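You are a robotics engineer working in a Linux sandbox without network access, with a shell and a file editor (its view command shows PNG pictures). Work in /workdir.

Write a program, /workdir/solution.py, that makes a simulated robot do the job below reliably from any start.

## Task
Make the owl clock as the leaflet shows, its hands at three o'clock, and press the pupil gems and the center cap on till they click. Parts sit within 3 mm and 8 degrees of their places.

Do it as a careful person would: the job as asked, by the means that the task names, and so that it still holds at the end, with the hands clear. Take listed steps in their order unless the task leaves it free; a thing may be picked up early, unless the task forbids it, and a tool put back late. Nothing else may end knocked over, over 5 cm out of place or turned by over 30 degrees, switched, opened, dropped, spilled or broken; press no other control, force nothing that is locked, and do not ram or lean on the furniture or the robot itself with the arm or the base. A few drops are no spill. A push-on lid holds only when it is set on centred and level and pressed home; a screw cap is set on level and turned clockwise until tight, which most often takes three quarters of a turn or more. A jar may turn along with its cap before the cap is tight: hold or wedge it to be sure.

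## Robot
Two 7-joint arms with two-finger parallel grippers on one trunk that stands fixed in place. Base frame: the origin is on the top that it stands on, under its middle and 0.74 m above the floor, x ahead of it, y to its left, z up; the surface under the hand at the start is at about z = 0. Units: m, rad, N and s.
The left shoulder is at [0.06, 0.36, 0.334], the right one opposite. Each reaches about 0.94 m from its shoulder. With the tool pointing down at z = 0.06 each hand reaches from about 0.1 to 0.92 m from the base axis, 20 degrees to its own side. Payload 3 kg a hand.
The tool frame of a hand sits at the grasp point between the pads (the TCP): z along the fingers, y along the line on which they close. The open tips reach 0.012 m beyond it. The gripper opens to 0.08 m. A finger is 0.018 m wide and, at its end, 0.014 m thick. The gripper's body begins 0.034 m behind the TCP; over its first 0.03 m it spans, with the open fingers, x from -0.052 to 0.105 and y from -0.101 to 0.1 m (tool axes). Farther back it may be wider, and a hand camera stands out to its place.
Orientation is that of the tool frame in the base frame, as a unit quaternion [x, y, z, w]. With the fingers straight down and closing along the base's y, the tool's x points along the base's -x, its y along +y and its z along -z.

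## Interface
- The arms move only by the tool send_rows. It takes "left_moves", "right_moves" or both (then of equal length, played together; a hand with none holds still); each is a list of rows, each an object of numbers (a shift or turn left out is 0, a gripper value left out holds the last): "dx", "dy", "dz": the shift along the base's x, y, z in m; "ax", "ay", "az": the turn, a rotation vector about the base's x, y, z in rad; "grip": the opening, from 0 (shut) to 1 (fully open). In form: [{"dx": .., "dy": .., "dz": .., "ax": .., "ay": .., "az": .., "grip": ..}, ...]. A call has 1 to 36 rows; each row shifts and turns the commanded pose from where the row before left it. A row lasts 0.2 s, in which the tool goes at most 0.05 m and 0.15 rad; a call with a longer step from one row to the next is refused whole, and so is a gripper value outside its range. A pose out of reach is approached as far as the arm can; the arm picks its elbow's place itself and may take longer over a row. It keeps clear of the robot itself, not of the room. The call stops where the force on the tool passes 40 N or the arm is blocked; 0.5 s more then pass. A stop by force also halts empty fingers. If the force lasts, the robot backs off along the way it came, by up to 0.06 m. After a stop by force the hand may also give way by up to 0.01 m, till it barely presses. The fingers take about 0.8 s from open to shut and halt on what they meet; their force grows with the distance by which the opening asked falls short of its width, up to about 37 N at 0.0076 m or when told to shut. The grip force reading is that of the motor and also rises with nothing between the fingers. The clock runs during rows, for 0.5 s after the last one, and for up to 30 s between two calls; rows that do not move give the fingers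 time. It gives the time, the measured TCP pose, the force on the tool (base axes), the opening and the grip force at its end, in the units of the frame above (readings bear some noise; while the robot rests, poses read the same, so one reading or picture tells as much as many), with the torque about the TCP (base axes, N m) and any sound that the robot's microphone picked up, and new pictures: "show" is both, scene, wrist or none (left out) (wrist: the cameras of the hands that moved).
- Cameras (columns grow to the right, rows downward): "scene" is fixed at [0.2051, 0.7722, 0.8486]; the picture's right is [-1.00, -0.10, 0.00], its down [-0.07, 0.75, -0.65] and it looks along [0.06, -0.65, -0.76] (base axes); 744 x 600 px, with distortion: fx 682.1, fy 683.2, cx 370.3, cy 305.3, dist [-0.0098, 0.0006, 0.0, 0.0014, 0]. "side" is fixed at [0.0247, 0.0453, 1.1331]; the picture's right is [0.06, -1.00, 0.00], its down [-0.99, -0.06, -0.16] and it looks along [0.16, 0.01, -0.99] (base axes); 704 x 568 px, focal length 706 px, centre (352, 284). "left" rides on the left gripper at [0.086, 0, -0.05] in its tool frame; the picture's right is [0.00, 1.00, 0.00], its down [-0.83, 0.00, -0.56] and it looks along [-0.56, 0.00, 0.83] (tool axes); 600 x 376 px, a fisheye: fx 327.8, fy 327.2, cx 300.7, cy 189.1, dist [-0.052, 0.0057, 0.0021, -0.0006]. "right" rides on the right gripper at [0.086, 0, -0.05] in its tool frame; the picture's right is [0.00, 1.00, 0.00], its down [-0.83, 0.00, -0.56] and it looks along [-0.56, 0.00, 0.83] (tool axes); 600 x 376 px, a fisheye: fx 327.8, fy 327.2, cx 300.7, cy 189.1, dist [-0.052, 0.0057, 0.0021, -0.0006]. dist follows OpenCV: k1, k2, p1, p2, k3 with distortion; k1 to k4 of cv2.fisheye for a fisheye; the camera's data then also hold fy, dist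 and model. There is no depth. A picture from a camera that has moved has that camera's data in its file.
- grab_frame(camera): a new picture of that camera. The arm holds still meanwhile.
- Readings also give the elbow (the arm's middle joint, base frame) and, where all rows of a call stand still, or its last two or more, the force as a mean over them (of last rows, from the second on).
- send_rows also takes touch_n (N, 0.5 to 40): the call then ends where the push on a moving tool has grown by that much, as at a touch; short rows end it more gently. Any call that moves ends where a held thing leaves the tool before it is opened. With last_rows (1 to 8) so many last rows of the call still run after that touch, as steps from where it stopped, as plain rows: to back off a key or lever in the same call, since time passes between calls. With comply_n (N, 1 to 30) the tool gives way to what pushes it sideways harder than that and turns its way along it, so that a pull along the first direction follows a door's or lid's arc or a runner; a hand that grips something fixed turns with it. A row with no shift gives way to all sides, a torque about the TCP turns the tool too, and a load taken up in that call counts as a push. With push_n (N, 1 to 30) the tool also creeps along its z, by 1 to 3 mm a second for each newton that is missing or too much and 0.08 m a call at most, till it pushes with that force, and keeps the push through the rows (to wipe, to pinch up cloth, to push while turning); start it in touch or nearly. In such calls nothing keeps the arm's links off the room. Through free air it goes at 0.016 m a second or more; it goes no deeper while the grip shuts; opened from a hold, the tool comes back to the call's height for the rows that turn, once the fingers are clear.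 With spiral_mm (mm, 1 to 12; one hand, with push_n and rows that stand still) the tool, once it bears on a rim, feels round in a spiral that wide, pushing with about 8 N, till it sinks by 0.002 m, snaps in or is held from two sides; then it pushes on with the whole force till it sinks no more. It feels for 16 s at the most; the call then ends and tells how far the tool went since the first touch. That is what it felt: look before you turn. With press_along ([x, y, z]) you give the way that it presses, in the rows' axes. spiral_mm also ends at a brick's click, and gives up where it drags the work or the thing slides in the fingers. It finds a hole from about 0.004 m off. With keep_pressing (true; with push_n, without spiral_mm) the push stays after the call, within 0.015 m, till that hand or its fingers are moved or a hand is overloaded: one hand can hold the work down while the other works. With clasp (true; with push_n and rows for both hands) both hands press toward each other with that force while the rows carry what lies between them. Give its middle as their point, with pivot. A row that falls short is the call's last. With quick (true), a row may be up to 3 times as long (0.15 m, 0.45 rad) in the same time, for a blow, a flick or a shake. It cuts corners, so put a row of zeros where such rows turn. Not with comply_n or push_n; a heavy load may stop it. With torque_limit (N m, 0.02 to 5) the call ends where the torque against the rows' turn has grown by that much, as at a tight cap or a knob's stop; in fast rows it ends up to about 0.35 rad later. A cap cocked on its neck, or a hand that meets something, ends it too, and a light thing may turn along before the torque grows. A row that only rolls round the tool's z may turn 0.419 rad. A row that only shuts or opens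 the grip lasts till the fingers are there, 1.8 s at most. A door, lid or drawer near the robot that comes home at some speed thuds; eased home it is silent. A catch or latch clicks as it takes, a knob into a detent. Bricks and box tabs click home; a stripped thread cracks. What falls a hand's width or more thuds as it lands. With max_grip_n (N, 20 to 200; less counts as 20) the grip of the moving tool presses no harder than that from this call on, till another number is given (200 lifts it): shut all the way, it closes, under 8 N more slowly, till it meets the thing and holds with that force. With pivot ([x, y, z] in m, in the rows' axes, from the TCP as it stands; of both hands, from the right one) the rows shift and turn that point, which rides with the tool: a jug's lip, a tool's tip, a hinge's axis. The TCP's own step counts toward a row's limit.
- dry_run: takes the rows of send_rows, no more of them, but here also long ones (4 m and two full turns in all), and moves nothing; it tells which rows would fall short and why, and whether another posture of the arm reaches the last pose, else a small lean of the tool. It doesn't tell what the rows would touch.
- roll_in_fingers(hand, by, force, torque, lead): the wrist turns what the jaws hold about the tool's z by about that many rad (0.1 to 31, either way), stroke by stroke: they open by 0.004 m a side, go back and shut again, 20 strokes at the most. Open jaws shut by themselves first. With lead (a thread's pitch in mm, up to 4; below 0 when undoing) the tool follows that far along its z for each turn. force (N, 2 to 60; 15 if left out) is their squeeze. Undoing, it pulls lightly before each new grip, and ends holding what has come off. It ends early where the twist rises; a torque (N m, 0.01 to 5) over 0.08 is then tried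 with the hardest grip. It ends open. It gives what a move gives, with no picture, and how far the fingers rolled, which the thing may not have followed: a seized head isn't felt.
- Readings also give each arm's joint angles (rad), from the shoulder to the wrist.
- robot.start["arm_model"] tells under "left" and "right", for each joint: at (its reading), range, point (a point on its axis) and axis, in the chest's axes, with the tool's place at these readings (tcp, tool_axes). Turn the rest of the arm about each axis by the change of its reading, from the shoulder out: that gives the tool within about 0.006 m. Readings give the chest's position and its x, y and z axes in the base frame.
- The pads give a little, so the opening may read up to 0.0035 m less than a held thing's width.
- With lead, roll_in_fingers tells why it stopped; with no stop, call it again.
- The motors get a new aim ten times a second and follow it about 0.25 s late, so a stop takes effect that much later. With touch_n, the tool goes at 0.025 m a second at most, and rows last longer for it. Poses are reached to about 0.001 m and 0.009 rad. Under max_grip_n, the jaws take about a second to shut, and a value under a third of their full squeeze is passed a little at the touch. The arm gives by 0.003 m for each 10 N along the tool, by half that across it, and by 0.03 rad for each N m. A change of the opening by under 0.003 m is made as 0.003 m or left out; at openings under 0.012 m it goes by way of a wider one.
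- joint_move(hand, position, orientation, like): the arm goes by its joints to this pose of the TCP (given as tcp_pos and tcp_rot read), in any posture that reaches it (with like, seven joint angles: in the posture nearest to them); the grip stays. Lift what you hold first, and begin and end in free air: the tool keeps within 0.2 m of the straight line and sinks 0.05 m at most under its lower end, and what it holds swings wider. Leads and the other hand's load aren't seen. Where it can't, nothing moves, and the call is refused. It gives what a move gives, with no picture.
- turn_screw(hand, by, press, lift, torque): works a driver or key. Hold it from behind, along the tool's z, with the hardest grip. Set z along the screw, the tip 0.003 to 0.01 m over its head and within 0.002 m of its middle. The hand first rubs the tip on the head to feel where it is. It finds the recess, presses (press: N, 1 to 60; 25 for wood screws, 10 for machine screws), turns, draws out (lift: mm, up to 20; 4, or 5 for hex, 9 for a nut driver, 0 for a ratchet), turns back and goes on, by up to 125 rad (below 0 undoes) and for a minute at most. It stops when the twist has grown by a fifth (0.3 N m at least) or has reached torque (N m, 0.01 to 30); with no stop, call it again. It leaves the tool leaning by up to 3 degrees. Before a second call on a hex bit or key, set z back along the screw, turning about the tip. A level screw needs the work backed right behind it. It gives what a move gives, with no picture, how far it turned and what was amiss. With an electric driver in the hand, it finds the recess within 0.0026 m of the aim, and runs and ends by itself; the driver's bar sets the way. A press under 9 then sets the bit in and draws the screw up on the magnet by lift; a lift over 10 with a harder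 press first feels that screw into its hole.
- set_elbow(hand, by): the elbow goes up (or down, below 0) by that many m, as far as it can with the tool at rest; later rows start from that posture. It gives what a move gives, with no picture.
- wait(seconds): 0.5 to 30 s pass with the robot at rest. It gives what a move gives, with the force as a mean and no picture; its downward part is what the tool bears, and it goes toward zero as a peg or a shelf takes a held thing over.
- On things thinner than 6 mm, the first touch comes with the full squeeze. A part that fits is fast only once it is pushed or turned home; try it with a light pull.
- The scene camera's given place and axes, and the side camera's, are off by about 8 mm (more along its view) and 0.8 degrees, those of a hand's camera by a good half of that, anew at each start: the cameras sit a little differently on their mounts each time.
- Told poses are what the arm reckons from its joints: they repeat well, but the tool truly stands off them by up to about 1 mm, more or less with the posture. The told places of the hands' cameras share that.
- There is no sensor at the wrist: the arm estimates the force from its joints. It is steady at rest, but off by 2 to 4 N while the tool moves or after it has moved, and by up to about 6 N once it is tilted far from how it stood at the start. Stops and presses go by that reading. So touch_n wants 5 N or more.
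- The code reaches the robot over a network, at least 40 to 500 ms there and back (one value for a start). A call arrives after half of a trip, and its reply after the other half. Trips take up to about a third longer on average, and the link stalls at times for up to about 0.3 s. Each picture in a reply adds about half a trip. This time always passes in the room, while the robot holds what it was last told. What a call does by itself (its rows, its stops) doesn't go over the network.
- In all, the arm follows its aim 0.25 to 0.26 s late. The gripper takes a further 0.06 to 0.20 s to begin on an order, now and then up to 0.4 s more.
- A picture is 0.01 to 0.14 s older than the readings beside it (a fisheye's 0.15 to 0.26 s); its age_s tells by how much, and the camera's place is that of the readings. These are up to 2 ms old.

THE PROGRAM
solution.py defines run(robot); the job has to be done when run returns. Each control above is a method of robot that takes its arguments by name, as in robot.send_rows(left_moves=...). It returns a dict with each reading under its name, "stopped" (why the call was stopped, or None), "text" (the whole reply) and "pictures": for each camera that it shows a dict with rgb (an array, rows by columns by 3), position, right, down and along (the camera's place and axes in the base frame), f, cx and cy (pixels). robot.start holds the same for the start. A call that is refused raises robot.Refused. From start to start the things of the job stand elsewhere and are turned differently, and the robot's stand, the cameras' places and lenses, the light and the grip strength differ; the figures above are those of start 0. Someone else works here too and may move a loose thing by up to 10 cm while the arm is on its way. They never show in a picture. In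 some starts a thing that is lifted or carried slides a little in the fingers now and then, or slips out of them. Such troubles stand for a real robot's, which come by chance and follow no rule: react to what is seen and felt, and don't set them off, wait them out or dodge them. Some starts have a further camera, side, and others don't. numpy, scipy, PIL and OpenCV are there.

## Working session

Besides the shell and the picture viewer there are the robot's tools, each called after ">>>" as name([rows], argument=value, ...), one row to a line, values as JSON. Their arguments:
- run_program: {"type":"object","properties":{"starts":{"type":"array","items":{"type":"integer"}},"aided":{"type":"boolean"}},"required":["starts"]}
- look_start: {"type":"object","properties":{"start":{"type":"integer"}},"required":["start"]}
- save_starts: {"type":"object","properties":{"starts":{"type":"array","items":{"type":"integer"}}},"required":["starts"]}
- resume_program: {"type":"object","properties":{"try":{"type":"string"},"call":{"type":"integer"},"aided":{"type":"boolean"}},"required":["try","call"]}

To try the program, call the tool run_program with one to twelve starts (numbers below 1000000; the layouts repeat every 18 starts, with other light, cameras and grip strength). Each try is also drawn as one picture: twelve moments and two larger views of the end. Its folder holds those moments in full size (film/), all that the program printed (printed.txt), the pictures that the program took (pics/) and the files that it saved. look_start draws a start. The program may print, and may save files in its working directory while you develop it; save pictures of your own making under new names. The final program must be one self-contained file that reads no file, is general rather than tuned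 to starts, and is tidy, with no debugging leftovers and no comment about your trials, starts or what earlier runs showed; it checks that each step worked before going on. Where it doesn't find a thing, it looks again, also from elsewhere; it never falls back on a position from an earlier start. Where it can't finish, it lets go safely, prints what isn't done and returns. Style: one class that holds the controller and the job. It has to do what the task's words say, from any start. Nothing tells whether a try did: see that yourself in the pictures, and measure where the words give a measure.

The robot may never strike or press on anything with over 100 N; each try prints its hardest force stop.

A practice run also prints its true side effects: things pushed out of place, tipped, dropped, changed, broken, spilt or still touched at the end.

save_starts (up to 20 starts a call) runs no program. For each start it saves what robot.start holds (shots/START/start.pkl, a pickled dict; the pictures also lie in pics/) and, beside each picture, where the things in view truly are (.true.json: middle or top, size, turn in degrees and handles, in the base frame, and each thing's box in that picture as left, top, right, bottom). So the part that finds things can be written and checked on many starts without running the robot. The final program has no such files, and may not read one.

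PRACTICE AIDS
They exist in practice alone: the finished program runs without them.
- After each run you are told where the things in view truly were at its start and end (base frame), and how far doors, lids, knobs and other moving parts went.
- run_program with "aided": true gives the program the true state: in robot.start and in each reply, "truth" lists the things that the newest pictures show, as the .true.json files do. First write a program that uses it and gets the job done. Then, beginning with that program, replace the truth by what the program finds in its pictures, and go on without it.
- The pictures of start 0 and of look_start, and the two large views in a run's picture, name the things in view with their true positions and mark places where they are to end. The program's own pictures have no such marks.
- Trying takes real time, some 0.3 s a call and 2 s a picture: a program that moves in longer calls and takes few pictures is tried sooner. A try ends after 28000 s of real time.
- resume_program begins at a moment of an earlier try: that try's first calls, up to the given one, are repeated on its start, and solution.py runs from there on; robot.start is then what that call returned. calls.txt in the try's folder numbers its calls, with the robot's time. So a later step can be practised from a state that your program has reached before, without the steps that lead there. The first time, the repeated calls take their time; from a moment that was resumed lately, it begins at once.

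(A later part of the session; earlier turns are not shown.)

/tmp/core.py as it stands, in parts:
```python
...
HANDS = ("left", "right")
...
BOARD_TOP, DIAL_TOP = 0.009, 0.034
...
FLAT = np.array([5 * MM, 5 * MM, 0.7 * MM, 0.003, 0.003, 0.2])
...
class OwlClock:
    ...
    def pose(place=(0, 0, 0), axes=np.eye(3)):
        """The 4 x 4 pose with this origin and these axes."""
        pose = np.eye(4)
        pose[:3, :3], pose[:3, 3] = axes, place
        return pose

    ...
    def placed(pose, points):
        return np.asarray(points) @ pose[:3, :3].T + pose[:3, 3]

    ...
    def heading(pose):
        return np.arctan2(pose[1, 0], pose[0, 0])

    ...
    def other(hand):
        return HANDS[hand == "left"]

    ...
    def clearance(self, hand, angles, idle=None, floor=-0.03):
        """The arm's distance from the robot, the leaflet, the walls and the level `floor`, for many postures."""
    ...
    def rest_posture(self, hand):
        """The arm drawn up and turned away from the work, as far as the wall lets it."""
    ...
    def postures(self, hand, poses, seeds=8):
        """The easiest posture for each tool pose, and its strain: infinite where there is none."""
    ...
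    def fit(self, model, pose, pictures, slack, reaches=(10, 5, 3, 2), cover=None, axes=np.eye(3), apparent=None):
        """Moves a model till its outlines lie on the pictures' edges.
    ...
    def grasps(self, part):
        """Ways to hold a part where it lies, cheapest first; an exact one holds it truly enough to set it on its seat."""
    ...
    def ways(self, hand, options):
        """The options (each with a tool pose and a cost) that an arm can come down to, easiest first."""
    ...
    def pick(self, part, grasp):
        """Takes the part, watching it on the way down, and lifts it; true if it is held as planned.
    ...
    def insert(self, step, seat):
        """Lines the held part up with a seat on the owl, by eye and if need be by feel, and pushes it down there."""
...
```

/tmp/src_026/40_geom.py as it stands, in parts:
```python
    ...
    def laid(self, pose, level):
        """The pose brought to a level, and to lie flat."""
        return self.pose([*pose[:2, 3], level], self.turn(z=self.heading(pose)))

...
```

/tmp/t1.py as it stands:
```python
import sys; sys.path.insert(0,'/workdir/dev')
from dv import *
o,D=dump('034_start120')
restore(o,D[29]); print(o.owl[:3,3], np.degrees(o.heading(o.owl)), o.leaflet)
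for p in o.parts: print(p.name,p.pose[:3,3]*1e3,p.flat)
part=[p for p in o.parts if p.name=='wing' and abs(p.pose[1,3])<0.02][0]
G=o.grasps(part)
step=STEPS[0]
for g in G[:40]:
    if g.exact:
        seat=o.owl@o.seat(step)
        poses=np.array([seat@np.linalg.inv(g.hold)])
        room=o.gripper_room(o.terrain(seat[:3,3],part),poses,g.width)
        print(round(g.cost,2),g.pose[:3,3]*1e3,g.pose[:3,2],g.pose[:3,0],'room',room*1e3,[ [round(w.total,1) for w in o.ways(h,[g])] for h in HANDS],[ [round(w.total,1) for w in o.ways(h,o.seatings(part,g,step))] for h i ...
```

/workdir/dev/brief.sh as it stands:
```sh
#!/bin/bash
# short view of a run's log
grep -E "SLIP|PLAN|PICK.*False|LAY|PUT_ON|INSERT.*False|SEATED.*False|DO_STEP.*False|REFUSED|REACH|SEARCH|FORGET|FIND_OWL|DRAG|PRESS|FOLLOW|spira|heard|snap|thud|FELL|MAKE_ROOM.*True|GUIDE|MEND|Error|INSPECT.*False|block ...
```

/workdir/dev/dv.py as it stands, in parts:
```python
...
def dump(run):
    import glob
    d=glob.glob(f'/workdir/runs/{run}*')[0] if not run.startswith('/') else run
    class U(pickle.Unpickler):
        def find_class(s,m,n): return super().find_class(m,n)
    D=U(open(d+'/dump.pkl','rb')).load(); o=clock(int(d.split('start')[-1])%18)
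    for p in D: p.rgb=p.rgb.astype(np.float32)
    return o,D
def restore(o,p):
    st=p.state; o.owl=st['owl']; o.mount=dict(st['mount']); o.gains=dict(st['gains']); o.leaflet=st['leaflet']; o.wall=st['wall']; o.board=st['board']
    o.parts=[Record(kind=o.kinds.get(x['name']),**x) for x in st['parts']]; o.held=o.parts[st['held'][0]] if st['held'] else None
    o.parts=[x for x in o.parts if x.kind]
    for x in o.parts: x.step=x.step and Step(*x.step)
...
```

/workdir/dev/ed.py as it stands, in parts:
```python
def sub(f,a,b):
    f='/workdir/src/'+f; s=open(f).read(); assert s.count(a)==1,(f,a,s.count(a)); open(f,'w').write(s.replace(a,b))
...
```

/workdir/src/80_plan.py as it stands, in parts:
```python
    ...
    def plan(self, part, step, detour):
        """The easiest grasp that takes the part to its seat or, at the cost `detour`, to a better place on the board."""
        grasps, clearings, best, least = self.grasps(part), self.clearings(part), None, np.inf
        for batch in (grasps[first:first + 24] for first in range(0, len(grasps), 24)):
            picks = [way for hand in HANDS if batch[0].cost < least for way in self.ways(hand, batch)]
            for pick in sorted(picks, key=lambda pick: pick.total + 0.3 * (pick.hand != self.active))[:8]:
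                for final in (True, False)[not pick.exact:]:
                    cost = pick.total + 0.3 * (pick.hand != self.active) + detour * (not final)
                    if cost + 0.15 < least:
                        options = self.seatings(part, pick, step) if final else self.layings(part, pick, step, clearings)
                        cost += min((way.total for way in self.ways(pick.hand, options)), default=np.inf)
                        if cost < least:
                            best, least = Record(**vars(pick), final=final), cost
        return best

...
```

```bash
cd /workdir && cat src/75_find.py; cat >> /tmp/t1.py <<'E'
print(o.board.pose, o.placed(o.board.pose,o.board.solids[0]))
E
python3 /tmp/t1.py | tail -14
```

```text
    # ------------------------------------------------------------------ finding things

    def spread_over(self, pictures, look, points):
        """The pictures' mean cue at a grid of points; where none shows a point, the mean of all."""
        total, count = np.zeros((2, *points.shape[:2]), np.float32)
        for picture in pictures:
            pixels = self.project(picture, points)
            shown = self.sample(1 - self.blind(picture), pixels)
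            total += shown * self.cue(picture, look, self.sample(picture.rgb, pixels))
            count += shown
        return np.where(count > 0, total / np.maximum(count, 1), total.sum() / max(count.sum(), 1))

    def spot(self, model, level, pictures, headings):
        """Where a large flat thing is, roughly, by matching its plan with the pictures."""
        cell, corner = 3 * MM, np.array([-0.05, -0.6])
        grid = np.dstack([*(np.mgrid[:250, :430] * cell + corner[:, None, None]), np.full((250, 430), level)])
        seen, best = self.spread_over(pictures, model[0][0], grid), []
        for heading in headings:
            pose = self.pose(axes=self.turn(z=heading))
            extent = self.placed(pose, np.vstack(model[0][1]))[:, :2]
            low, shape = extent.min(0) - 0.015, (np.ptp(extent, axis=0) / cell + 10).astype(int)
            plan = sum(sign * self.plan_view(solids, pose, cell, low, shape).astype(np.float32)
                       for sign, (_, solids) in zip((1, -1), model))
            _, match, _, at = cv2.minMaxLoc(cv2.matchTemplate(seen, plan, cv2.TM_CCOEFF_NORMED))
            best.append((match, self.moved(pose, [*(corner + cell * np.array(at[::-1]) - low), level])))
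        return max(best, key=lambda option: option[0])[1]

    def whereabouts(self, part, picture):
        return picture.tool @ part.hold if part is self.held else part.pose

    @staticmethod
    def alike(look, other):
        """Whether two colours are near enough in hue to be taken for one another."""
        return look in COLOURS and other in COLOURS and np.cos(np.radians(COLOURS[look][0] - COLOURS[other][0])) > 0.3

    def cover(self, picture, height, but=None):
        """The pixels in which things that stand higher than `height` may hide something."""
        mask = np.zeros_like(picture.rim)
        for part in self.parts:
            pose = self.whereabouts(part, picture)
            if part is not but and pose[2, 3] + 8 * MM > height:
                mask |= self.shadow(picture, part.kind.solids, pose, 3)
        if DIAL_TOP - 5 * MM > height:
            mask |= self.shadow(picture, self.body[0][1], self.owl, 3)
        return mask

    def fit_owl(self, pictures, pose, reaches=(10, 5, 3, 2)):
        """Measures the owl's pose anew; false if the pictures don't show it there."""
        cover = [self.cover(picture, DIAL_TOP) for picture in pictures]
        fit = self.fit(self.body, self.laid(pose, DIAL_TOP), pictures, FLAT * [1, 1, 2, 1, 1, 1], reaches, cover)
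        if fit.support > 0.55 and fit.points > 80:
            self.owl = fit.pose
            for part in self.parts:
                part.pose = self.owl @ self.seat(part.step) if part.step else part.pose
        return self.owl is fit.pose

    def fit_part(self, part, pose, pictures, slack, reaches=(10, 5, 3, 2), axes=np.eye(3)):
        cover = [self.cover(picture, pose[2, 3] + 4 * MM, part) for picture in pictures]
        slack = slack * ([1, 1, 1, 0.3, 0.3, 0.01] if part.kind.round and self.lean(pose) < 0.5 else 1)
        return self.fit(part.kind.model, pose, pictures, slack, reaches, cover, axes)

    def spot_owl(self, picture):
        pose = self.spot(self.body, DIAL_TOP, [picture], np.radians(np.arange(-180, 180, 10)))
        return self.fit_owl([picture], pose, (14, 8, 5, 3, 2))

    def spot_board(self, pictures):
        """Measures the board and the leaflet's ends, and takes the board's colour to balance the cameras."""
        slab = [self.solid(self.box(-160, 160, -330, 330), 0)]
        model = [("pale", slab)]
        pose = self.spot(model, BOARD_TOP, pictures, [0.0])
        cover = [self.cover(picture, 0) for picture in pictures]
        self.board = Record(solids=slab, pose=self.fit(model, pose, pictures, FLAT * [1, 1, 0.1, 1, 1, 0.1], cover=cover).pose)
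        self.wall, self.berth = self.board.pose[1, 3] - WALL_DISTANCE, self.placed(self.board.pose, OWL_HOME)
        y, z = np.meshgrid(np.arange(-0.7, 0.8, 0.005), [0.02, 0.035, 0.05, 0.065])
        pale = self.spread_over(pictures, "pale", np.dstack([LEAFLET_FOOT + 0.008 + z / LEAFLET_SLOPE, y, z])).mean(0)
        run = np.convolve(pale - pale.mean(), np.ones(round(LEAFLET_WIDTH / 0.005)), "same")
        middle = y[0, np.where(np.abs(y[0] - self.board.pose[1, 3]) < 0.15, run, -np.inf).argmax()]
        self.leaflet = middle + np.array([-1, 1]) * (LEAFLET_WIDTH / 2 + 0.01)

    def balance(self, picture):
        """Sets a camera's colour gains so that the board round the owl has its usual colour."""
        pixels = self.project(picture, self.placed(self.board.pose, self.solid(self.circle(125, count=200), 0)))[None]
        shown = self.sample(1 - (self.blind(picture) | self.cover(picture, 0)), pixels) > 0
        if shown.sum() > 20:
            white = np.median(self.sample(picture.rgb, pixels)[shown], 0) / BOARD_COLOUR
            self.gains[picture.hand] = white.mean() / white

    def blobs(self, picture, kind, but=None):
        """Patches of a kind's colour and about its size that no other known thing accounts for."""
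        cue, known = self.cue(picture, kind.look, picture.rgb), self.blind(picture)
        levels = np.where(self.shadow(picture, self.body[0][1], self.owl, 3), DIAL_TOP, BOARD_TOP)
        light = self.shadow(picture, self.body[1][1], self.owl)
        for part in self.parts:
            if part.step and not part.kind.small and part.name not in POINTERS:
                top = self.shadow(picture, [solid[solid[:, 2] > 0] for solid in part.kind.solids], part.pose)
                levels[top > 0], light = DIAL_TOP + WALL, light | top
                known |= top & (self.cue(picture, part.kind.look, picture.rgb) > 0.3) if kind.look == "dark" else 0
            if part is not but and (self.alike(kind.look, part.kind.look) or kind.look == "dark" and part.kind.small):
                known |= self.shadow(picture, part.kind.solids, self.whereabouts(part, picture), 3)
        if kind.look == "dark":
            cue -= cv2.morphologyEx(cue, cv2.MORPH_OPEN, np.ones((75, 75))) + 0.6
            known |= self.cover(picture, -1, but) > cv2.erode(light, np.ones((5, 5)))
        if kind.look in ("dark", "gold", "orange", "yellow"):
            known |= self.shadow(picture, self.body[-1][1], self.owl, 3)
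        count, labels, stats, middles = cv2.connectedComponentsWithStats((cue > 0.5).astype(np.uint8) & ~known)
        lens, found = self.camera(picture)[:3, 3], []
        for label, ray in zip(range(1, count), self.rays(picture, middles[1:])):
            reach = (lens[2] - levels[tuple(middles[label, ::-1].astype(int))] - 4 * MM) / max(-ray[2], 1e-3)
            place, size = lens + reach * ray, stats[label, 4] * (reach / picture.focal[0]) ** 2 / kind.area
            on_table = -0.04 < place[0] < LEAFLET_FOOT + 0.01 and abs(place[1] - self.board.pose[1, 3]) < TABLE_REACH
            if 0.35 < size < 2.2 and reach < 0.7 and on_table:
                mask = labels == label
                if kind.look != "dark" or self.cue(picture, "coloured", np.median(picture.rgb[mask], 0)) < 0.5:
                    found.append(Record(picture=picture, mask=mask.astype(np.uint8), lens=lens, ray=ray, place=place))
        return found

    def level(self, place):
        """The height of what lies under a place: a part on the owl, the owl, the board or the table."""
        local = self.placed(np.linalg.inv(self.board.pose), place)
        on_board = (np.abs(local[:2]) < self.board.solids[0].max(0)[:2]).all()
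        return max((top for top in (DIAL_TOP, DIAL_TOP + WALL) if place[2] > top), default=BOARD_TOP * on_board)

    def ranked(self, kind, blobs, middle, leans):
        """A part's attitudes with these leans and any heading, those first whose outlines suit the blobs best."""
        ranks = []
        for lean in leans:
            turns = Rotation.from_euler("z", np.radians(np.arange(0, 360, 12))[:, None]).as_matrix() @ self.turn(*lean)
            misfit = np.zeros(len(turns))
            for blob in blobs:
                pixels = self.project(blob.picture, middle + (kind.cloud - kind.middle) @ turns.transpose(0, 2, 1)).astype(np.float32)
                outline = max(cv2.findContours(blob.mask, cv2.RETR_EXTERNAL, cv2.CHAIN_APPROX_NONE)[0], key=len)[:, 0]
                outline = outline[::len(outline) // 40 + 1].astype(np.float32)
                misfit += self.sample(cv2.distanceTransform(1 - blob.mask, cv2.DIST_L2, 3), pixels).mean(1)
                misfit += np.sqrt(((pixels[:, :, None] - outline) ** 2).sum(3).min(1)).mean(1)
            ranks += zip(misfit, turns)
        return [turn for _, turn in sorted(ranks, key=lambda rank: rank[0])]

    def recognise(self, kind, blobs, but=None):
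        """The pose that best explains these blobs of one part: lying flat and face up, unless it clearly lies otherwise."""
        across = [np.eye(3) - np.outer(blob.ray, blob.ray) for blob in blobs] + [0.01 * np.outer(UP, UP)]
        middle = np.linalg.solve(sum(across), sum(a @ blob.place for a, blob in zip(across, blobs + blobs[:1])))
        pictures = [blob.picture for blob in blobs]
        cover = [self.cover(picture, middle[2] - 2 * MM, but) for picture in pictures]

        def fits(leans, tries, level=None):
            tried = []
            for turn in self.ranked(kind, blobs, middle, leans):
                if len(tried) < tries and all((turn * other).sum(0)[2 * kind.round:].min() < 0.85 for other in tried):
                    tried.append(turn)
                    pose = self.pose(middle - turn @ kind.middle, turn)
                    if level is not None:
                        pose[2, 3] = level - (kind.skin @ turn[2]).min()
                    fit = self.fit(kind.model, pose, pictures, ANY_WAY if level is None else FLAT, (8, 5, 3, 2), cover)
                    fit.pose[2, 3] -= min(self.placed(fit.pose, kind.skin)[:, 2].min() + MM, 0)
                    fit.flat = self.lean(fit.pose) < 0.04
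                    doubt = (level is None) * (0.12 if kind.round else 0.05) + 0.01 * self.lean(fit.pose)
                    fit.merit = (fit.support - doubt - 0.4) * len(fit.misses)
                    yield fit

        found = [*fits([(0, 0)], 3, self.level(middle)), *fits([(np.pi, 0)] * kind.sided, 1, self.level(middle))]
        if len(blobs) > 1 and max(fit.support for fit in found) < 0.93:
            found += fits([(np.pi / 2, 0)] * kind.round, 8, self.level(middle))
            found += fits([(0, 0)] + [lean * way for lean, count in ((0.4, 4), (0.9, 4), (1.57, 16), (2.3, 4))[:3 + kind.sided]
                                      for way in self.circle(1, count=1 if kind.round else count)], 6)
        best = max(found, key=lambda fit: fit.merit)
        whole = sum(len(self.edges(picture, kind.model, best.pose, 2, 0 * picture.rim)[0]) for picture in pictures)
        best.support = min(best.support, best.points / (0.6 * whole + 1))
        if best.flat:
            best.pose = self.laid(best.pose, best.pose[2, 3])
        elif kind.round:
            best.pose[:3, :3] = self.turn(z=np.arctan2(*best.pose[1::-1, 2])) @ self.turn(y=self.lean(best.pose))
        return best

    def shows(self, picture, part):
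        """How much of a part's colour is where it is believed to be, or nan if that place isn't well in view."""
        clear = self.shadow(picture, part.kind.model[0][1], part.pose)
        whole = clear.sum()
        clear &= ~(self.blind(picture) | self.cover(picture, part.pose[2, 3] + 4 * MM, part))
        if clear.sum() < max(0.7 * whole, 150):
            return np.nan
        cue = self.cue(picture, part.kind.look, picture.rgb[clear > 0])
        if part.kind.look == "dark":
            around = self.shadow(picture, part.kind.solids, part.pose, 12) > clear
            cue -= np.percentile(self.cue(picture, "dark", picture.rgb[around]), 20) + 0.4
        return (cue > 0.4).mean()

    def notice(self, picture, wanted=None, least=0.4):
        """Forgets loose parts that have left their place, and takes in missing ones that the picture shows.

        A wanted kind needs only the support `least`, and has the first claim on what was taken for a part of like colour.
        """
        for part in [part for part in self.parts if not part.step and part is not self.held]:
            if self.shows(picture, part) < (2 if wanted and self.alike(wanted.look, part.kind.look) else 0.15):
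                self.forget(part)
        for name, kind in self.kinds.items():
            if self.missing(name):
                fits = [self.recognise(kind, [blob]) for blob in self.blobs(picture, kind)[:6]]
                fits = sorted(((fit.support - 0.15 * self.doubts(fit.pose), fit) for fit in fits), key=lambda rated: -rated[0])
                for support, fit in fits[:self.missing(name)]:
                    if support > (least if kind is wanted else 0.4):
                        self.parts.append(Record(name=name, kind=kind, pose=fit.pose, flat=True, step=None))

    def doubts(self, pose):
        """How often a part was looked for in vain at about this place."""
        return sum(np.linalg.norm(place - pose[:3, 3]) < 0.02 for place in self.doubted)

    def missing(self, name):
        return sum(step.name == name for step in STEPS) - sum(part.name == name for part in self.parts)

    def loose(self, name):
        return [part for part in self.parts if part.name == name and not part.step]

    def forget(self, part):
        self.parts = [other for other in self.parts if other is not part]
gem [309.78 377.38   8.98] True
wing [ 398.45 -141.25    9.02] True
cap [319.97 -24.82   9.  ] True
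2.32 [341.97  -1.49  25.53] [ 0.15 -0.   -0.99] [-0.99  0.   -0.15] room [3.7] [[np.float64(2.4)], [np.float64(2.4)]] [[np.float64(2.1)], [np.float64(0.1)]]
2.32 [341.97  -1.49  25.53] [ 0.15 -0.   -0.99] [ 0.99 -0.    0.15] room [3.7] [[np.float64(2.4)], [np.float64(2.4)]] [[], [np.float64(0.3)]]
2.55 [341.51  -1.49  26.43] [ 0.3  -0.   -0.96] [ 0.96 -0.    0.3 ] room [3.7] [[np.float64(2.8)], [np.float64(2.9)]] [[np.float64(3.0)], [np.float64(1.2)]]
2.62 [341.31  -1.49  26.66] [ 0.34 -0.   -0.94] [-0.94  0.   -0.34] room [3.7] [[np.float64(3.0)], [np.float64(3.0)]] [[], [np.float64(1.9)]]
[[ 1.    0.    0.    0.32]
 [-0.    1.    0.    0.18]
 [-0.   -0.    1.    0.01]
 [ 0.    0.    0.    1.  ]] [[ 0.16 -0.15  0.01]
 [ 0.48 -0.15  0.01]
 [ 0.48  0.51  0.01]
 [ 0.16  0.51  0.01]]
```

```bash
cd /workdir && python3 - <<'E'
import sys; sys.path.insert(0,'dev')
from ed import *
sub('75_find.py','''        self.board = Record(solids=slab, pose=self.fit(model, pose, pictures, FLAT * [1, 1, 0.1, 1, 1, 0.1], cover=cover).pose)
''','''        fit = self.fit(model, pose, pictures, FLAT * [1, 1, 0.1, 1, 1, 0.1], cover=cover)
        self.board = Record(solids=slab, pose=self.laid(fit.pose, BOARD_TOP))
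''')
sub('80_plan.py','''            for pick in sorted(picks, key=lambda pick: pick.total + 0.3 * (pick.hand != self.active))[:8]:''','''            for pick in sorted(picks, key=lambda pick: pick.total + 0.3 * (pick.hand != self.active) + detour * (not pick.exact))[:8]:''')
E
cat src/40_geom.py src/50_arm.py; dev/brief.sh runs/034_start123 170 | sed 's/time_s.*//' | grep -v "PUT_ON\|snap\|FELL" | head -40; ls runs/034_start123
```

```text
    # ------------------------------------------------------------------ poses

    @staticmethod
    def pose(place=(0, 0, 0), axes=np.eye(3)):
        """The 4 x 4 pose with this origin and these axes."""
        pose = np.eye(4)
        pose[:3, :3], pose[:3, 3] = axes, place
        return pose

    @staticmethod
    def turn(x=0.0, y=0.0, z=0.0):
        return Rotation.from_rotvec([x, y, z]).as_matrix()

    @staticmethod
    def placed(pose, points):
        return np.asarray(points) @ pose[:3, :3].T + pose[:3, 3]

    @staticmethod
    def heading(pose):
        return np.arctan2(pose[1, 0], pose[0, 0])

    @staticmethod
    def lean(pose):
        return np.arccos(np.clip(pose[2, 2], -1, 1))

    def moved(self, pose, shift, turn=(0, 0, 0)):
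        """The pose shifted along, and turned on the spot about, the base's axes."""
        return self.pose(pose[:3, 3] + shift, self.turn(*turn) @ pose[:3, :3])

    def laid(self, pose, level):
        """The pose brought to a level, and to lie flat."""
        return self.pose([*pose[:2, 3], level], self.turn(z=self.heading(pose)))

    @staticmethod
    def offset(start, end):
        """The shift and the turn, in base axes, that lead from one pose to another."""
        return np.r_[end[:3, 3] - start[:3, 3], Rotation.from_matrix(end[:3, :3] @ start[:3, :3].T).as_rotvec()]

    # ------------------------------------------------------------------ the arms' geometry

    @staticmethod
    def balls(start, end, count, radius, guard=0.0):
        """A row of balls: centre, radius, and the radius by which the robot keeps them off its arms' bases."""
        return [(*centre, radius, radius + guard) for centre in np.linspace(start, end, count)]

    @staticmethod
    def other(hand):
        return HANDS[hand == "left"]

    def arm_model(self, hand):
        """Joint axes of an arm, and balls that cover its links."""
        told = self.robot.start["arm_model"][hand]
        chest = np.array(self.robot.start["chest position"])
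        point, axis = np.array(told["point"]) + chest, np.array(told["axis"])
        axis /= np.linalg.norm(axis, axis=1)[:, None]
        tool = self.pose(told["tcp"] + chest, Rotation.from_matrix(np.array(told["tool_axes"]).T).as_matrix())
        shoulder, upper, elbow, wrist = point[1:5]
        fore = axis[4] * np.sign(axis[4] @ (wrist - elbow))
        x, y = shoulder[:2]

        def on_tool(start, end, *size):
            return self.balls(*self.placed(tool, [start, end]), *size)

        links = {
            0: self.balls(shoulder - 0.062 * axis[1], shoulder + 0.062 * axis[1], 3, 0.07),
            2: self.balls(0.7 * shoulder + 0.3 * upper, upper, 4, 0.06)
            + self.balls(elbow - 0.055 * axis[3], elbow + 0.055 * axis[3], 3, 0.058),
            4: self.balls(wrist - 0.35 * fore, wrist - 0.2 * fore, 3, 0.06)
            + self.balls(wrist - 0.13 * fore, wrist, 3, 0.045),
            5: self.balls(wrist - 0.07 * axis[5], wrist + 0.07 * axis[5], 3, 0.05, 0.008)
            + on_tool((0, 0, -0.215), (0, 0, -0.215), 1, 0.052),
            6: on_tool((0, 0, -0.17), (0, 0, -0.125), 2, 0.048) + on_tool((0, -0.07, -0.068), (0, 0.07, -0.068), 5, 0.036, 0.008)
            + on_tool((0.055, 0, -0.11), (0.092, 0, -0.06), 3, 0.024, -0.017),
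        }
        base = (self.balls((x, y, 0.19), (x, y, 0.26), 2, 0.066) + self.balls((x, y, 0.06), (x - 0.08, y, 0.06), 2, 0.09)
                + self.balls((x, y, 0.13), (x, y, 0.13), 1, 0.092) + self.balls((x - 0.11, y - 0.05, 0), (x - 0.11, y + 0.05, 0), 2, 0.06))
        return Record(point=point, axis=axis, tool=tool, rest=np.array(told["at"]), range=np.array(told["range"]),
                      balls=np.vstack(list(links.values())), base=np.array(base),
                      link=np.concatenate([[joint] * len(balls) for joint, balls in links.items()]))

    def link_poses(self, hand, angles):
        """How far each link has moved from its start, for many postures at once: turns and shifts."""
        arm = self.arms[hand]
        turn, shift, turns, shifts = np.tile(np.eye(3), (len(angles), 1, 1)), np.zeros((len(angles), 3)), [], []
        for joint in range(7):
            own = Rotation.from_rotvec((angles[:, joint] - arm.rest[joint])[:, None] * arm.axis[joint]).as_matrix()
            shift = shift + np.einsum("nij,nj->ni", turn, arm.point[joint] - own @ arm.point[joint])
            turn = turn @ own
            turns.append(turn)
            shifts.append(shift)
        return np.stack(turns, 1), np.stack(shifts, 1)

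    def tool_at(self, hand, angles):
        turns, shifts = self.link_poses(hand, angles[None])
        return self.pose(shifts[0, 6], turns[0, 6]) @ self.arms[hand].tool

    def solve(self, hand, poses, angles, steps=40):
        """Joint angles for many tool poses, by damped steps from the given ones, and which of them arrive."""
        arm = self.arms[hand]
        low, high = arm.range[:, 0] + 0.05, arm.range[:, 1] - 0.05
        for _ in range(steps):
            turns, shifts = self.link_poses(hand, angles)
            tip = turns[:, 6] @ arm.tool[:3, 3] + shifts[:, 6]
            twist = Rotation.from_matrix(poses[:, :3, :3] @ (turns[:, 6] @ arm.tool[:3, :3]).transpose(0, 2, 1))
            error = np.c_[poses[:, :3, 3] - tip, 0.3 * twist.as_rotvec()]
            axes = np.einsum("nkij,kj->nki", turns, arm.axis)
            levers = tip[:, None] - np.einsum("nkij,kj->nki", turns, arm.point) - shifts
            slope = np.concatenate([np.cross(axes, levers), 0.3 * axes], 2)
            pull = np.einsum("nki,ni->nk", slope, error)
            slope *= ~((angles <= low) & (pull < 0) | (angles >= high) & (pull > 0))[..., None]
            step = (slope @ np.linalg.solve(slope.transpose(0, 2, 1) @ slope + 3e-4 * np.eye(6), error[..., None]))[..., 0]
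            angles = np.clip(angles + step / np.maximum(1, 2 * np.abs(step).max(1))[:, None], low, high)
        return angles, np.linalg.norm(error, axis=1) < MM

    def covering(self, hand, angles):
        """The balls that cover an arm for many postures."""
        arm = self.arms[hand]
        turns, shifts = self.link_poses(hand, angles)
        centres = np.einsum("nkij,kj->nki", turns[:, arm.link], arm.balls[:, :3]) + shifts[:, arm.link]
        return np.concatenate([centres, np.tile(arm.balls[:, 3:], (len(angles), 1, 1))], 2)

    def clearance(self, hand, angles, idle=None, floor=-0.03):
        """The arm's distance from the robot, the leaflet, the walls and the level `floor`, for many postures."""
        def gap(these, those, guarded=True):
            apart = np.linalg.norm(these[:, :, None, :3] - those[..., None, :, :3], axis=-1)
            return (apart - these[:, :, None, 3 + guarded] - those[..., None, :, 3]).min((1, 2))

        arm, partner = self.arms[hand], self.other(hand)
        balls = self.covering(hand, angles).astype(np.float32)
        idle = self.joints(partner) if idle is None else idle
        mast = (self.balls((0, 0, 0.025), (0, 0, 0.025), 1, 0.05) + self.balls((0.05, 0, 0.088), (-0.08, 0, 0.088), 5, 0.028)
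                + self.balls((0, 0, 0.12), (-0.13, 0, 0.83), 16, 0.026) + self.balls((-0.13, -0.08, 0.88), (-0.13, 0.08, 0.88), 3, 0.07))
        around = np.vstack([self.arms[partner].base, self.covering(partner, idle[None])[0]]).astype(np.float32)
        x, y, z, radius, _ = balls.transpose(2, 0, 1)
        leaflet = np.maximum(0.808 * (LEAFLET_FOOT - x) + 0.589 * z, np.maximum(self.leaflet[0] - y, y - self.leaflet[1]))
        walls = np.minimum(np.minimum(ROOM_DEPTH - x, y - self.wall), np.maximum(SHELF_FRONT - x, SHELF_BOTTOM - z))
        room = np.minimum(np.minimum(leaflet, walls) + 0.015, z - floor) - radius
        room -= 0.01 * (room < 0.015)
        return np.min([gap(balls[:, arm.link > 0], np.float32(mast), False), gap(balls[:, arm.link > 0], around),
                       gap(balls[:, arm.link >= 4], arm.base), gap(balls[:, arm.link >= 5], balls[:, arm.link <= 2]),
                       room[:, arm.link > 0].min(1)], 0)

    def rest_posture(self, hand):
        """The arm drawn up and turned away from the work, as far as the wall lets it."""
        for away, twist in ((-1.2, 0), (-1.2, 0.8), (-0.4, 0), (-0.15, 0), (0, 0)):
            angles = np.array([away, -0.6, twist, 2.6, 0.0, 1.14, -np.pi / 2])
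            balls = self.covering(hand, angles[None])[0]
            if (balls[:, 1] - balls[:, 3]).min() > self.wall + 0.05:
                break
        return angles

    def strain(self, hand, angles):
        """How awkward postures are: twisted, near a joint's end, or near something; from CRAMPED on, too near."""
        arm = self.arms[hand]
        spare = np.minimum(angles - arm.range[:, 0], arm.range[:, 1] - angles)
        room = self.clearance(hand, angles, self.rest_posture(self.other(hand)))
        return (angles ** 2 @ [0.03, 0.05, 0.2, 0, 0.15, 0, 0.01] + 4 * np.maximum(0.25 - spare, 0).sum(1)
                + 90 * np.maximum(0.045 - room, 0) + 2 * (room < 0.015) + CRAMPED * (room < 0.005))

    def postures(self, hand, poses, seeds=8):
        """The easiest posture for each tool pose, and its strain: infinite where there is none."""
        arm = self.arms[hand]
        side = arm.axis[0, 2]
        bearing = np.arctan2(*(poses[:, :3, 3] - arm.point[0]).T[1::-1])
        roll = side * (bearing - np.arctan2(-poses[:, 0, 1], poses[:, 1, 1]))
        best, least = np.tile([0.0, 0.2, 0.0, 2.4, 0.0, 0.5, 0.0], (len(poses), 1)), np.full(len(poses), np.inf)
        best[:, 0], best[:, 6] = side * bearing, (roll + 1.25 * np.pi) % (2 * np.pi) - 1.25 * np.pi
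        chosen = np.arange(len(poses))
        for widest in (1.3, 0.9):
            spread = np.tile(np.linspace(0, widest, seeds), len(chosen))[:, None] * [0.8, 0.4, 1, 0.2, 1.6, 0.4, 1.6]
            start = np.repeat(best[chosen], seeds, 0) + spread * self.random.normal(size=spread.shape)
            angles, arrived = self.solve(hand, np.repeat(poses[chosen], seeds, 0), np.clip(start, *arm.range.T))
            cost = np.where(arrived, self.strain(hand, angles), np.inf).reshape(-1, seeds)
            best[chosen], least[chosen] = angles[cost.argmin(1) + seeds * np.arange(len(chosen))], cost.min(1)
            chosen = np.flatnonzero((least > 1.5) & (least < CRAMPED + AWKWARD))
            if least.min() < 0.7 or not len(chosen):
                break
        return best, np.where(least < CRAMPED, least, np.inf)
 8 #5 FIND_OWL .. -> pic0
 89 #51 PLAN wing[420.7 364.2 8.5] h73 l0 -> way(right True tot1.9 g1.2 w33 at[423. 372. 24.] z[0.04, 0.14, -0.99] yaw73)
 133 #91 PLAN wing[ 399.8 -231.8 8.5] h127 l0 -> way(right True tot0.9 g0.5 w33 at[ 395. -225. 23.] z[0.0, 0.0, -1.0] yaw127)
 159 #114 FOLLOW_HOLD pic29 -> True
 183 #133 PLAN foot[ 43.7 223. -0.1] h159 l0 -> way(left False tot4.8 g3.3 w39 at[ 49. 218. 17.] z[-0.42, 0.66, -0.62] yaw-58)
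 213 #153 PICK foot[ 43.6 221.7 0. ] h159 l0 -> False
 226 #162 PLAN foot[ 23.8 256.7 0.7] h-92 l9 TILTED -> way(left False tot10.7 g4.5 w38 at[ 25. 252. 17.] z[-0.16, 0.77, -0.62] yaw-77)
 241 #170 PICK foot[ 24.2 255.8 0.4] h-92 l7 TILTED -> False
 255 #179 PLAN foot[256.8 346.4 8.6] h-4 l0 -> way(left False tot2.6 g2.2 w36 at[257. 346. 26.] z[-0.72, 0.05, -0.7] yaw-4)
 295 #207 LAY foot -> None
 296 #208 REACH way(left tot2.2 g0.0 w0 at[-17. 217. 150.] z[0.46, 0.46, -0.76] yaw-135) -> False
 322 #221 PLAN foot[ 23.9 256.1 -0.2] h-92 l0 -> None
 345 #232 PLAN foot[ 24.4 255.9 0.1] h-92 l0 -> None
 371 #242 PLAN foot[ 24.2 255.8 -0. ] h-92 l0 -> None
 396 #252 PLAN foot[ 24.1 255.9 -0.1] h-92 l0 -> None
 422 #265 PLAN foot[ 24.3 256. -0.1] h-91 l0 -> None
 444 #274 PLAN foot[ 24.2 255.9 -0.1] h-92 l0 -> None
 469 #286 PLAN foot[ 24.2 255.9 -0.1] h-92 l0 -> None
 488 #294 PLAN foot[ 23.9 255.9 -0.2] h-92 l0 -> None
 512 #304 PLAN foot[ 24.3 255.8 -0.1] h-92 l0 -> None
 531 #312 PLAN foot[ 23.8 256.1 -0.2] h-91 l0 -> None
 551 #320 PLAN foot[ 24. 256. -0.] h-92 l0 -> None
 570 #329 PLAN foot[ 24.2 255.8 -0.1] h-92 l0 -> None
 593 #338 PLAN foot[ 24. 255.9 -0.1] h-92 l0 -> None
 610 #346 PLAN foot[ 24.3 256.2 -0.1] h-91 l0 -> None
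 631 #354 PLAN foot[ 23.9 256. -0.3] h-92 l0 -> None
 651 #362 PLAN foot[ 23.9 256.2 -0.2] h-92 l0 -> None
 667 #370 PLAN foot[ 24.2 256.2 -0.3] h-91 l0 -> None
 667 #370 DO_STEP foot -> False
 687 #380 MEND -> ..
calls.txt
dump.pkl
film
film.png
log.txt
pics
printed.txt
solution.py
```

>>> look_start(start=15)

```text
time_s: 0.0
left_tcp_pos: [0.4936, 0.4861, 0.3145]
left_tcp_rot: [0.0, 1.0, 0.0, 0.0]
left_ft_force: [0.0, 0.0, 0.0]
left_wrist_torque: [0.0, 0.0, 0.0]
left_opening: 0.08
left_grasp_force: 0.1
left_joint angles: [-0.284, -0.267, 0.002, 2.412, 0.0, 0.997, -0.283]
left_elbow: [0.0559, 0.3591, 0.6608]
right_tcp_pos: [0.5542, -0.077, 0.3295]
right_tcp_rot: [0.0, 1.0, 0.001, 0.0]
right_ft_force: [0.0, 0.0, 0.0]
right_wrist_torque: [0.0, 0.0, 0.0]
right_opening: 0.08
right_grasp_force: 0.1
right_joint angles: [0.433, 0.068, 0.089, 1.991, -0.005, 1.082, 0.524]
right_elbow: [0.151, -0.31, 0.6439]
chest position: [0.0, -0.0, 0.334]
chest axes: [[1.0, 0.0, 0.0], [0.0, 1.0, 0.0], [0.0, 0.0, 1.0]]
pictures: runs/035_start15/pics/000_scene.png, runs/035_start15/pics/000_right.png, runs/035_start15/pics/000_left.png, runs/035_start15/pics/000_side.png
```

View /workdir/runs/035_start15/pics/000_side.png

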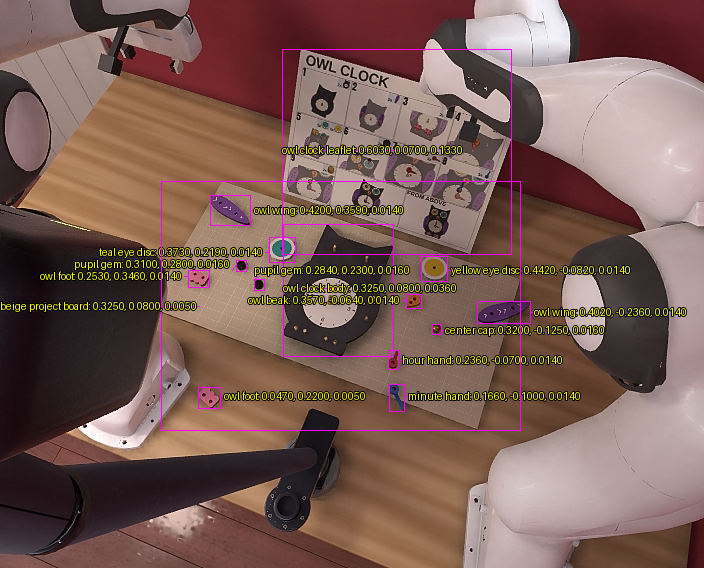

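```bash
cd /workdir && grep -n "" runs/034_start123/log.txt | sed -e 's/  */ /g' | awk '/183 #133 PLAN/,/241 #170 PICK/' | cut -c1-190; cat src/70_see.py | head -75
```

```text
106: 183 #133 PLAN foot[ 43.7 223. -0.1] h159 l0 -> way(left False tot4.8 g3.3 w39 at[ 49. 218. 17.] z[-0.42, 0.66, -0.62] yaw-58)
107: 200 #138 send l True grip z114.7 [ 0.3 0.1 -0.3] [0.1 0.1 0.2] F[-1.3 1.2 -0.2] w49.0
108: 202 #141 fit pick pink [33] s0.97 n151 [-0.4 -0.9 -1. ] [-0.1 0. 0.1]
109: 204 #142 send l True touch=12 z42.5 [-0.2 0. 0.3] [0.1 0.1 0.2] F[-1.9 0.2 0.8] w49.0
110: 205 #144 fit pick pink [33, 34] s0.97 n342 [ 0.2 0.2 -0.2] [-0. -0. 0.]
111: 207 #145 send l True touch=12 z17.1 [ 0.4 -0.5 -0. ] [0.1 0.2 0.1] F[-1.3 0.3 1.4] w49.0
112: 208 #147 fit pick pink [33, 34, 35] s0.98 n537 [ 0.1 -0. -0.1] [-0.1 -0. 0. ]
113: 208 #147 fit pick pink [35] s1.00 n197 [ 0. -0. 0.] [-0.1 0. -0.2]
114: 209 #148 send l True grip z17.2 [ 0.4 -0.5 0.1] [0.1 0.1 0.2] F[-1.4 0.4 1.3] w30.1
115: 212 #152 send l True grip z17.1 [ 0.3 -0.5 -0. ] [0.1 0.1 0.2] F[-1.4 0.4 1.3] w48.3
116: 213 #153 PICK foot[ 43.6 221.7 0. ] h159 l0 -> False
117: 218 #157 RECOGNISE -> fit s0.83 True
118: 226 #162 RECOGNISE -> fit s0.89 False
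119: 226 #162 fit keep_track owl [38] s0.85 n204 [-0.7 -1.7 -0.1] [ 0. 0. -0.1]
120: 226 #162 INSPECT foot[ 23.8 256.7 0.7] h-92 l9 TILTED -> True
121: 226 #162 PLAN foot[ 23.8 256.7 0.7] h-92 l9 TILTED -> way(left False tot10.7 g4.5 w38 at[ 25. 252. 17.] z[-0.16, 0.77, -0.62] yaw-77)
122: 226 #162 MAKE_ROOM .. -> False
123: 238 #166 send l True grip z114.8 [ 0.3 -0.6 -0.2] [-0. -0.2 0.3] F[-0.6 0.5 -1. ] w48.3
124: 240 #169 fit pick pink [39] s0.94 n145 [-0.8 0.2 -0.6] [ 0.4 -2.1 0.1]
125: 241 #170 FELL left [1.433, 0.089, 0.154, 2.957, 0.204, 0.984, 0.047] [-0.14, -0.602, -0.01, 2.604, -0.003, 1.136, -1.567] room 30 time_s: 241.1 / left_tcp_pos: [0.0292, 0.2341, 0.069] /
126: 241 #170 send l False touch=12 z69.0 [ 1.8 -9.2 27.5] [1.7 0.3 0.1] F[-2.3 -0.4 -0.3] w48.3
127: 241 #170 PICK foot[ 24.2 255.8 0.4] h-92 l7 TILTED -> False

    # ------------------------------------------------------------------ pictures

    def snap(self, hand):
        """A picture from a hand's camera, once the arm has settled."""
        self.note(self.robot.wait(seconds=0.5))
        return self.picture(self.robot.grab_frame(camera=hand)["pictures"][hand], hand, self.tool(hand), self.opening(hand))

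    def picture(self, told, hand, tool, opening):
        axes = Rotation.from_matrix(np.array([told["right"], told["down"], told["along"]]).T).as_matrix()
        rgb = cv2.GaussianBlur(np.asarray(told["rgb"], np.float32), (0, 0), 0.6)
        rim = (rgb.max(2) < 2).astype(np.uint8)
        rim[:3] = rim[-3:] = rim[:, :3] = rim[:, -3:] = 1
        return Record(rgb=rgb, rim=rim, hand=hand, tool=tool, opening=opening, told=self.pose(told["position"], axes),
                      focal=np.array([told["f"], told["fy"]]), middle=np.array([told["cx"], told["cy"]]),
                      bend=np.r_[told["dist"][::-1], 1.0])

    def camera(self, picture):
        """The camera's pose, put right by what is known of its mount."""
        mount = self.mount[picture.hand]
        return picture.told @ self.pose(mount[:3], self.turn(*mount[3:]))

    def project(self, picture, points):
        camera = self.camera(picture)
        local = (points - camera[:3, 3]) @ camera[:3, :3]
        radius = np.hypot(local[..., 0], local[..., 1]) + 1e-12
        angle = np.minimum(np.arctan2(radius, local[..., 2]), 1.7)
        return local[..., :2] * (angle * np.polyval(picture.bend, angle ** 2) / radius)[..., None] * picture.focal + picture.middle

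    def rays(self, picture, pixels):
        """Unit directions, in base axes, in which the camera sees these pixels."""
        flat = (pixels - picture.middle) / picture.focal
        angle = bent = np.linalg.norm(flat, axis=-1, keepdims=True) + 1e-12
        for _ in range(6):
            angle = bent / np.polyval(picture.bend, angle ** 2)
        return np.concatenate([flat / bent * np.sin(angle), np.cos(angle)], -1) @ self.camera(picture)[:3, :3].T

    @staticmethod
    def sample(image, pixels):
        return cv2.remap(image, pixels.astype(np.float32), None, cv2.INTER_LINEAR)

    def hulls(self, picture, solids, pose):
        """The outline of each convex solid: its corners in space and in the picture."""
        for solid in solids:
            corners = self.placed(pose, solid)
            pixels = self.project(picture, corners)
            order = cv2.convexHull(pixels.astype(np.float32), returnPoints=False)[:, 0]
            yield corners[order], pixels[order]

    def shadow(self, picture, solids, pose, margin=0):
        """The pixels that these solids cover, with a margin in pixels."""
        mask = np.zeros(picture.rgb.shape[:2], np.uint8)
        for _, pixels in self.hulls(picture, solids, pose):
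            outline = np.round(8 * pixels).astype(np.int32)
            cv2.fillConvexPoly(mask, outline, 1, shift=3)
            if margin:
                cv2.polylines(mask, [outline], True, 1, 2 * margin, shift=3)
        return mask

    def cue(self, picture, look, rgb):
        """How much these colours have this look: dark, light, black, coloured, paler than wood, or like a kind of part."""
        rgb = rgb * self.gains[picture.hand]
        if look in ("dark", "light"):
            return np.log(rgb + 6).mean(-1) * (1.5 if look == "light" else -1.5)
        if look == "black":
            return np.clip(1.5 - rgb.mean(-1) / 8, 0, 1)
        chroma = np.log(rgb + 6) @ CHROMA
        if look == "coloured":
            return np.linalg.norm(chroma, axis=-1)
        if look == "pale":
            return -3.5 * np.clip(chroma[..., 0], 0.1, 0.5)
        hue, spread, least, full, vivid = COLOURS[look]
        off = (np.degrees(np.arctan2(chroma[..., 1], chroma[..., 0])) - hue + 180) % 360 - 180
        strength = (np.linalg.norm(chroma, axis=-1) - least) / (full - least)
        return np.clip([strength, 2 - np.abs(off) / spread, (np.ptp(rgb, axis=-1) / vivid - 0.4) / 0.6], 0, 1).prod(0)
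```

```bash
cd /workdir && cat > /tmp/t2.py <<'E'
import sys; sys.path.insert(0,'/workdir/dev')
from dv import *
o,D=dump('034_start123')
restore(o,D[33])
part=[p for p in o.parts if p.name=='foot' and p.pose[0,3]<0.1][0]
print(part.pose[:3,3],np.degrees(o.heading(part.pose)))
G=o.grasps(part); print(len(G))
for h in HANDS:
    W=o.ways(h,G)
    print(h,len(W))
    for w in W[:10]+[w for w in W[10:] if w.true][:8]:
        low,st=o.postures(h,np.array([w.pose]))
        print('  tot %.1f g %.1f'%(w.total,w.cost),'true' if w.true else 'rough','w%.0f'%(w.width*1e3),(w.pose[:3,3]*1e3).round(),w.pose[:3,2],'yaw %.0f'%np.degrees(o.heading(w.pose@np.diag([-1,1,-1,1]))),'room %.0f'%(1e3*o.clearance(h,low,o.rest_posture(o.other(h)))[0]),low[0])
E
python3 /tmp/t2.py
```

```text
[ 0.04  0.22 -0.  ] 159.0268090942481
500
left 5
  tot 4.7 g 3.3 rough w39 [ 49. 218.  17.] [-0.42  0.66 -0.62] yaw -58 room 34 [1.26 0.35 0.1  2.87 0.34 0.82 0.01]
  tot 5.6 g 3.2 rough w39 [ 48. 219.  18.] [-0.38  0.61 -0.7 ] yaw -58 room 26 [ 1.33  0.28  0.08  2.94  0.41  0.72 -0.02]
  tot 6.1 g 3.3 rough w39 [ 50. 219.  17.] [-0.53  0.58 -0.62] yaw -48 room 20 [ 1.36  0.34 -0.03  2.89  0.54  0.83 -0.07]
  tot 8.7 g 3.2 rough w39 [ 49. 220.  18.] [-0.48  0.53 -0.7 ] yaw -48 room 15 [ 1.37  0.28  0.    2.95  0.59  0.72 -0.07]
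  tot 10.2 g 3.5 rough w29 [ 47. 220.  18.] [ 0.01  0.64 -0.76] yaw -91 room 11 [ 1.11  0.27  0.41  2.98 -0.21  0.63  0.19]
right 14
  tot 5.0 g 2.2 rough w29 [ 47. 222.  15.] [ 0.    0.15 -0.99] yaw 89 room 15 [ 1.55  0.64  0.03  2.15 -0.1   0.2   0.11]
  tot 5.2 g 2.8 rough w29 [ 47. 218.  15.] [ 0.    0.15 -0.99] yaw 89 room 19 [ 1.6   0.63 -0.01  2.17 -0.01  0.19  0.05]
  tot 5.6 g 3.3 rough w29 [ 47. 215.  15.] [ 0.    0.15 -0.99] yaw 89 room 19 [ 1.6   0.63 -0.01  2.18 -0.01  0.19  0.04]
  tot 6.5 g 3.6 rough w29 [ 47. 225.  18.] [ 0.    0.34 -0.94] yaw 89 room 25 [ 1.32  0.69  0.13  2.1  -1.2   0.03  1.04]
  tot 6.6 g 3.3 rough w39 [ 50. 219.  17.] [-0.53  0.58 -0.62] yaw -48 room 20 [ 0.33  1.42  0.89  1.98 -1.95 -0.02 -2.91]
  tot 7.0 g 3.5 rough w39 [ 48. 220.  18.] [-0.34  0.55 -0.76] yaw -58 room -17 [ 0.9   0.88  0.48  2.27 -0.52 -0.41 -3.6 ]
  tot 7.7 g 2.0 rough w29 [ 47. 215.  14.] [ 0.  0. -1.] yaw 89 room 6 [ 1.55  0.64  0.04  2.08 -0.06  0.42  0.08]
  tot 7.9 g 2.8 rough w29 [ 47. 226.  16.] [ 0.    0.15 -0.99] yaw 89 room 12 [ 1.48  0.65  0.09  2.13 -0.23  0.22  0.21]
  tot 8.2 g 3.0 rough w29 [ 47. 221.  17.] [ 0.    0.34 -0.94] yaw 89 room 29 [ 1.25  0.69  0.19  2.09 -1.31  0.06  1.12]
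  tot 8.4 g 2.5 true w23 [ 46. 220.  18.] [ 0.23  0.6  -0.76] yaw -111 room 12 [ 1.45  0.64  0.12  2.07 -2.3   0.37 -0.59]
```

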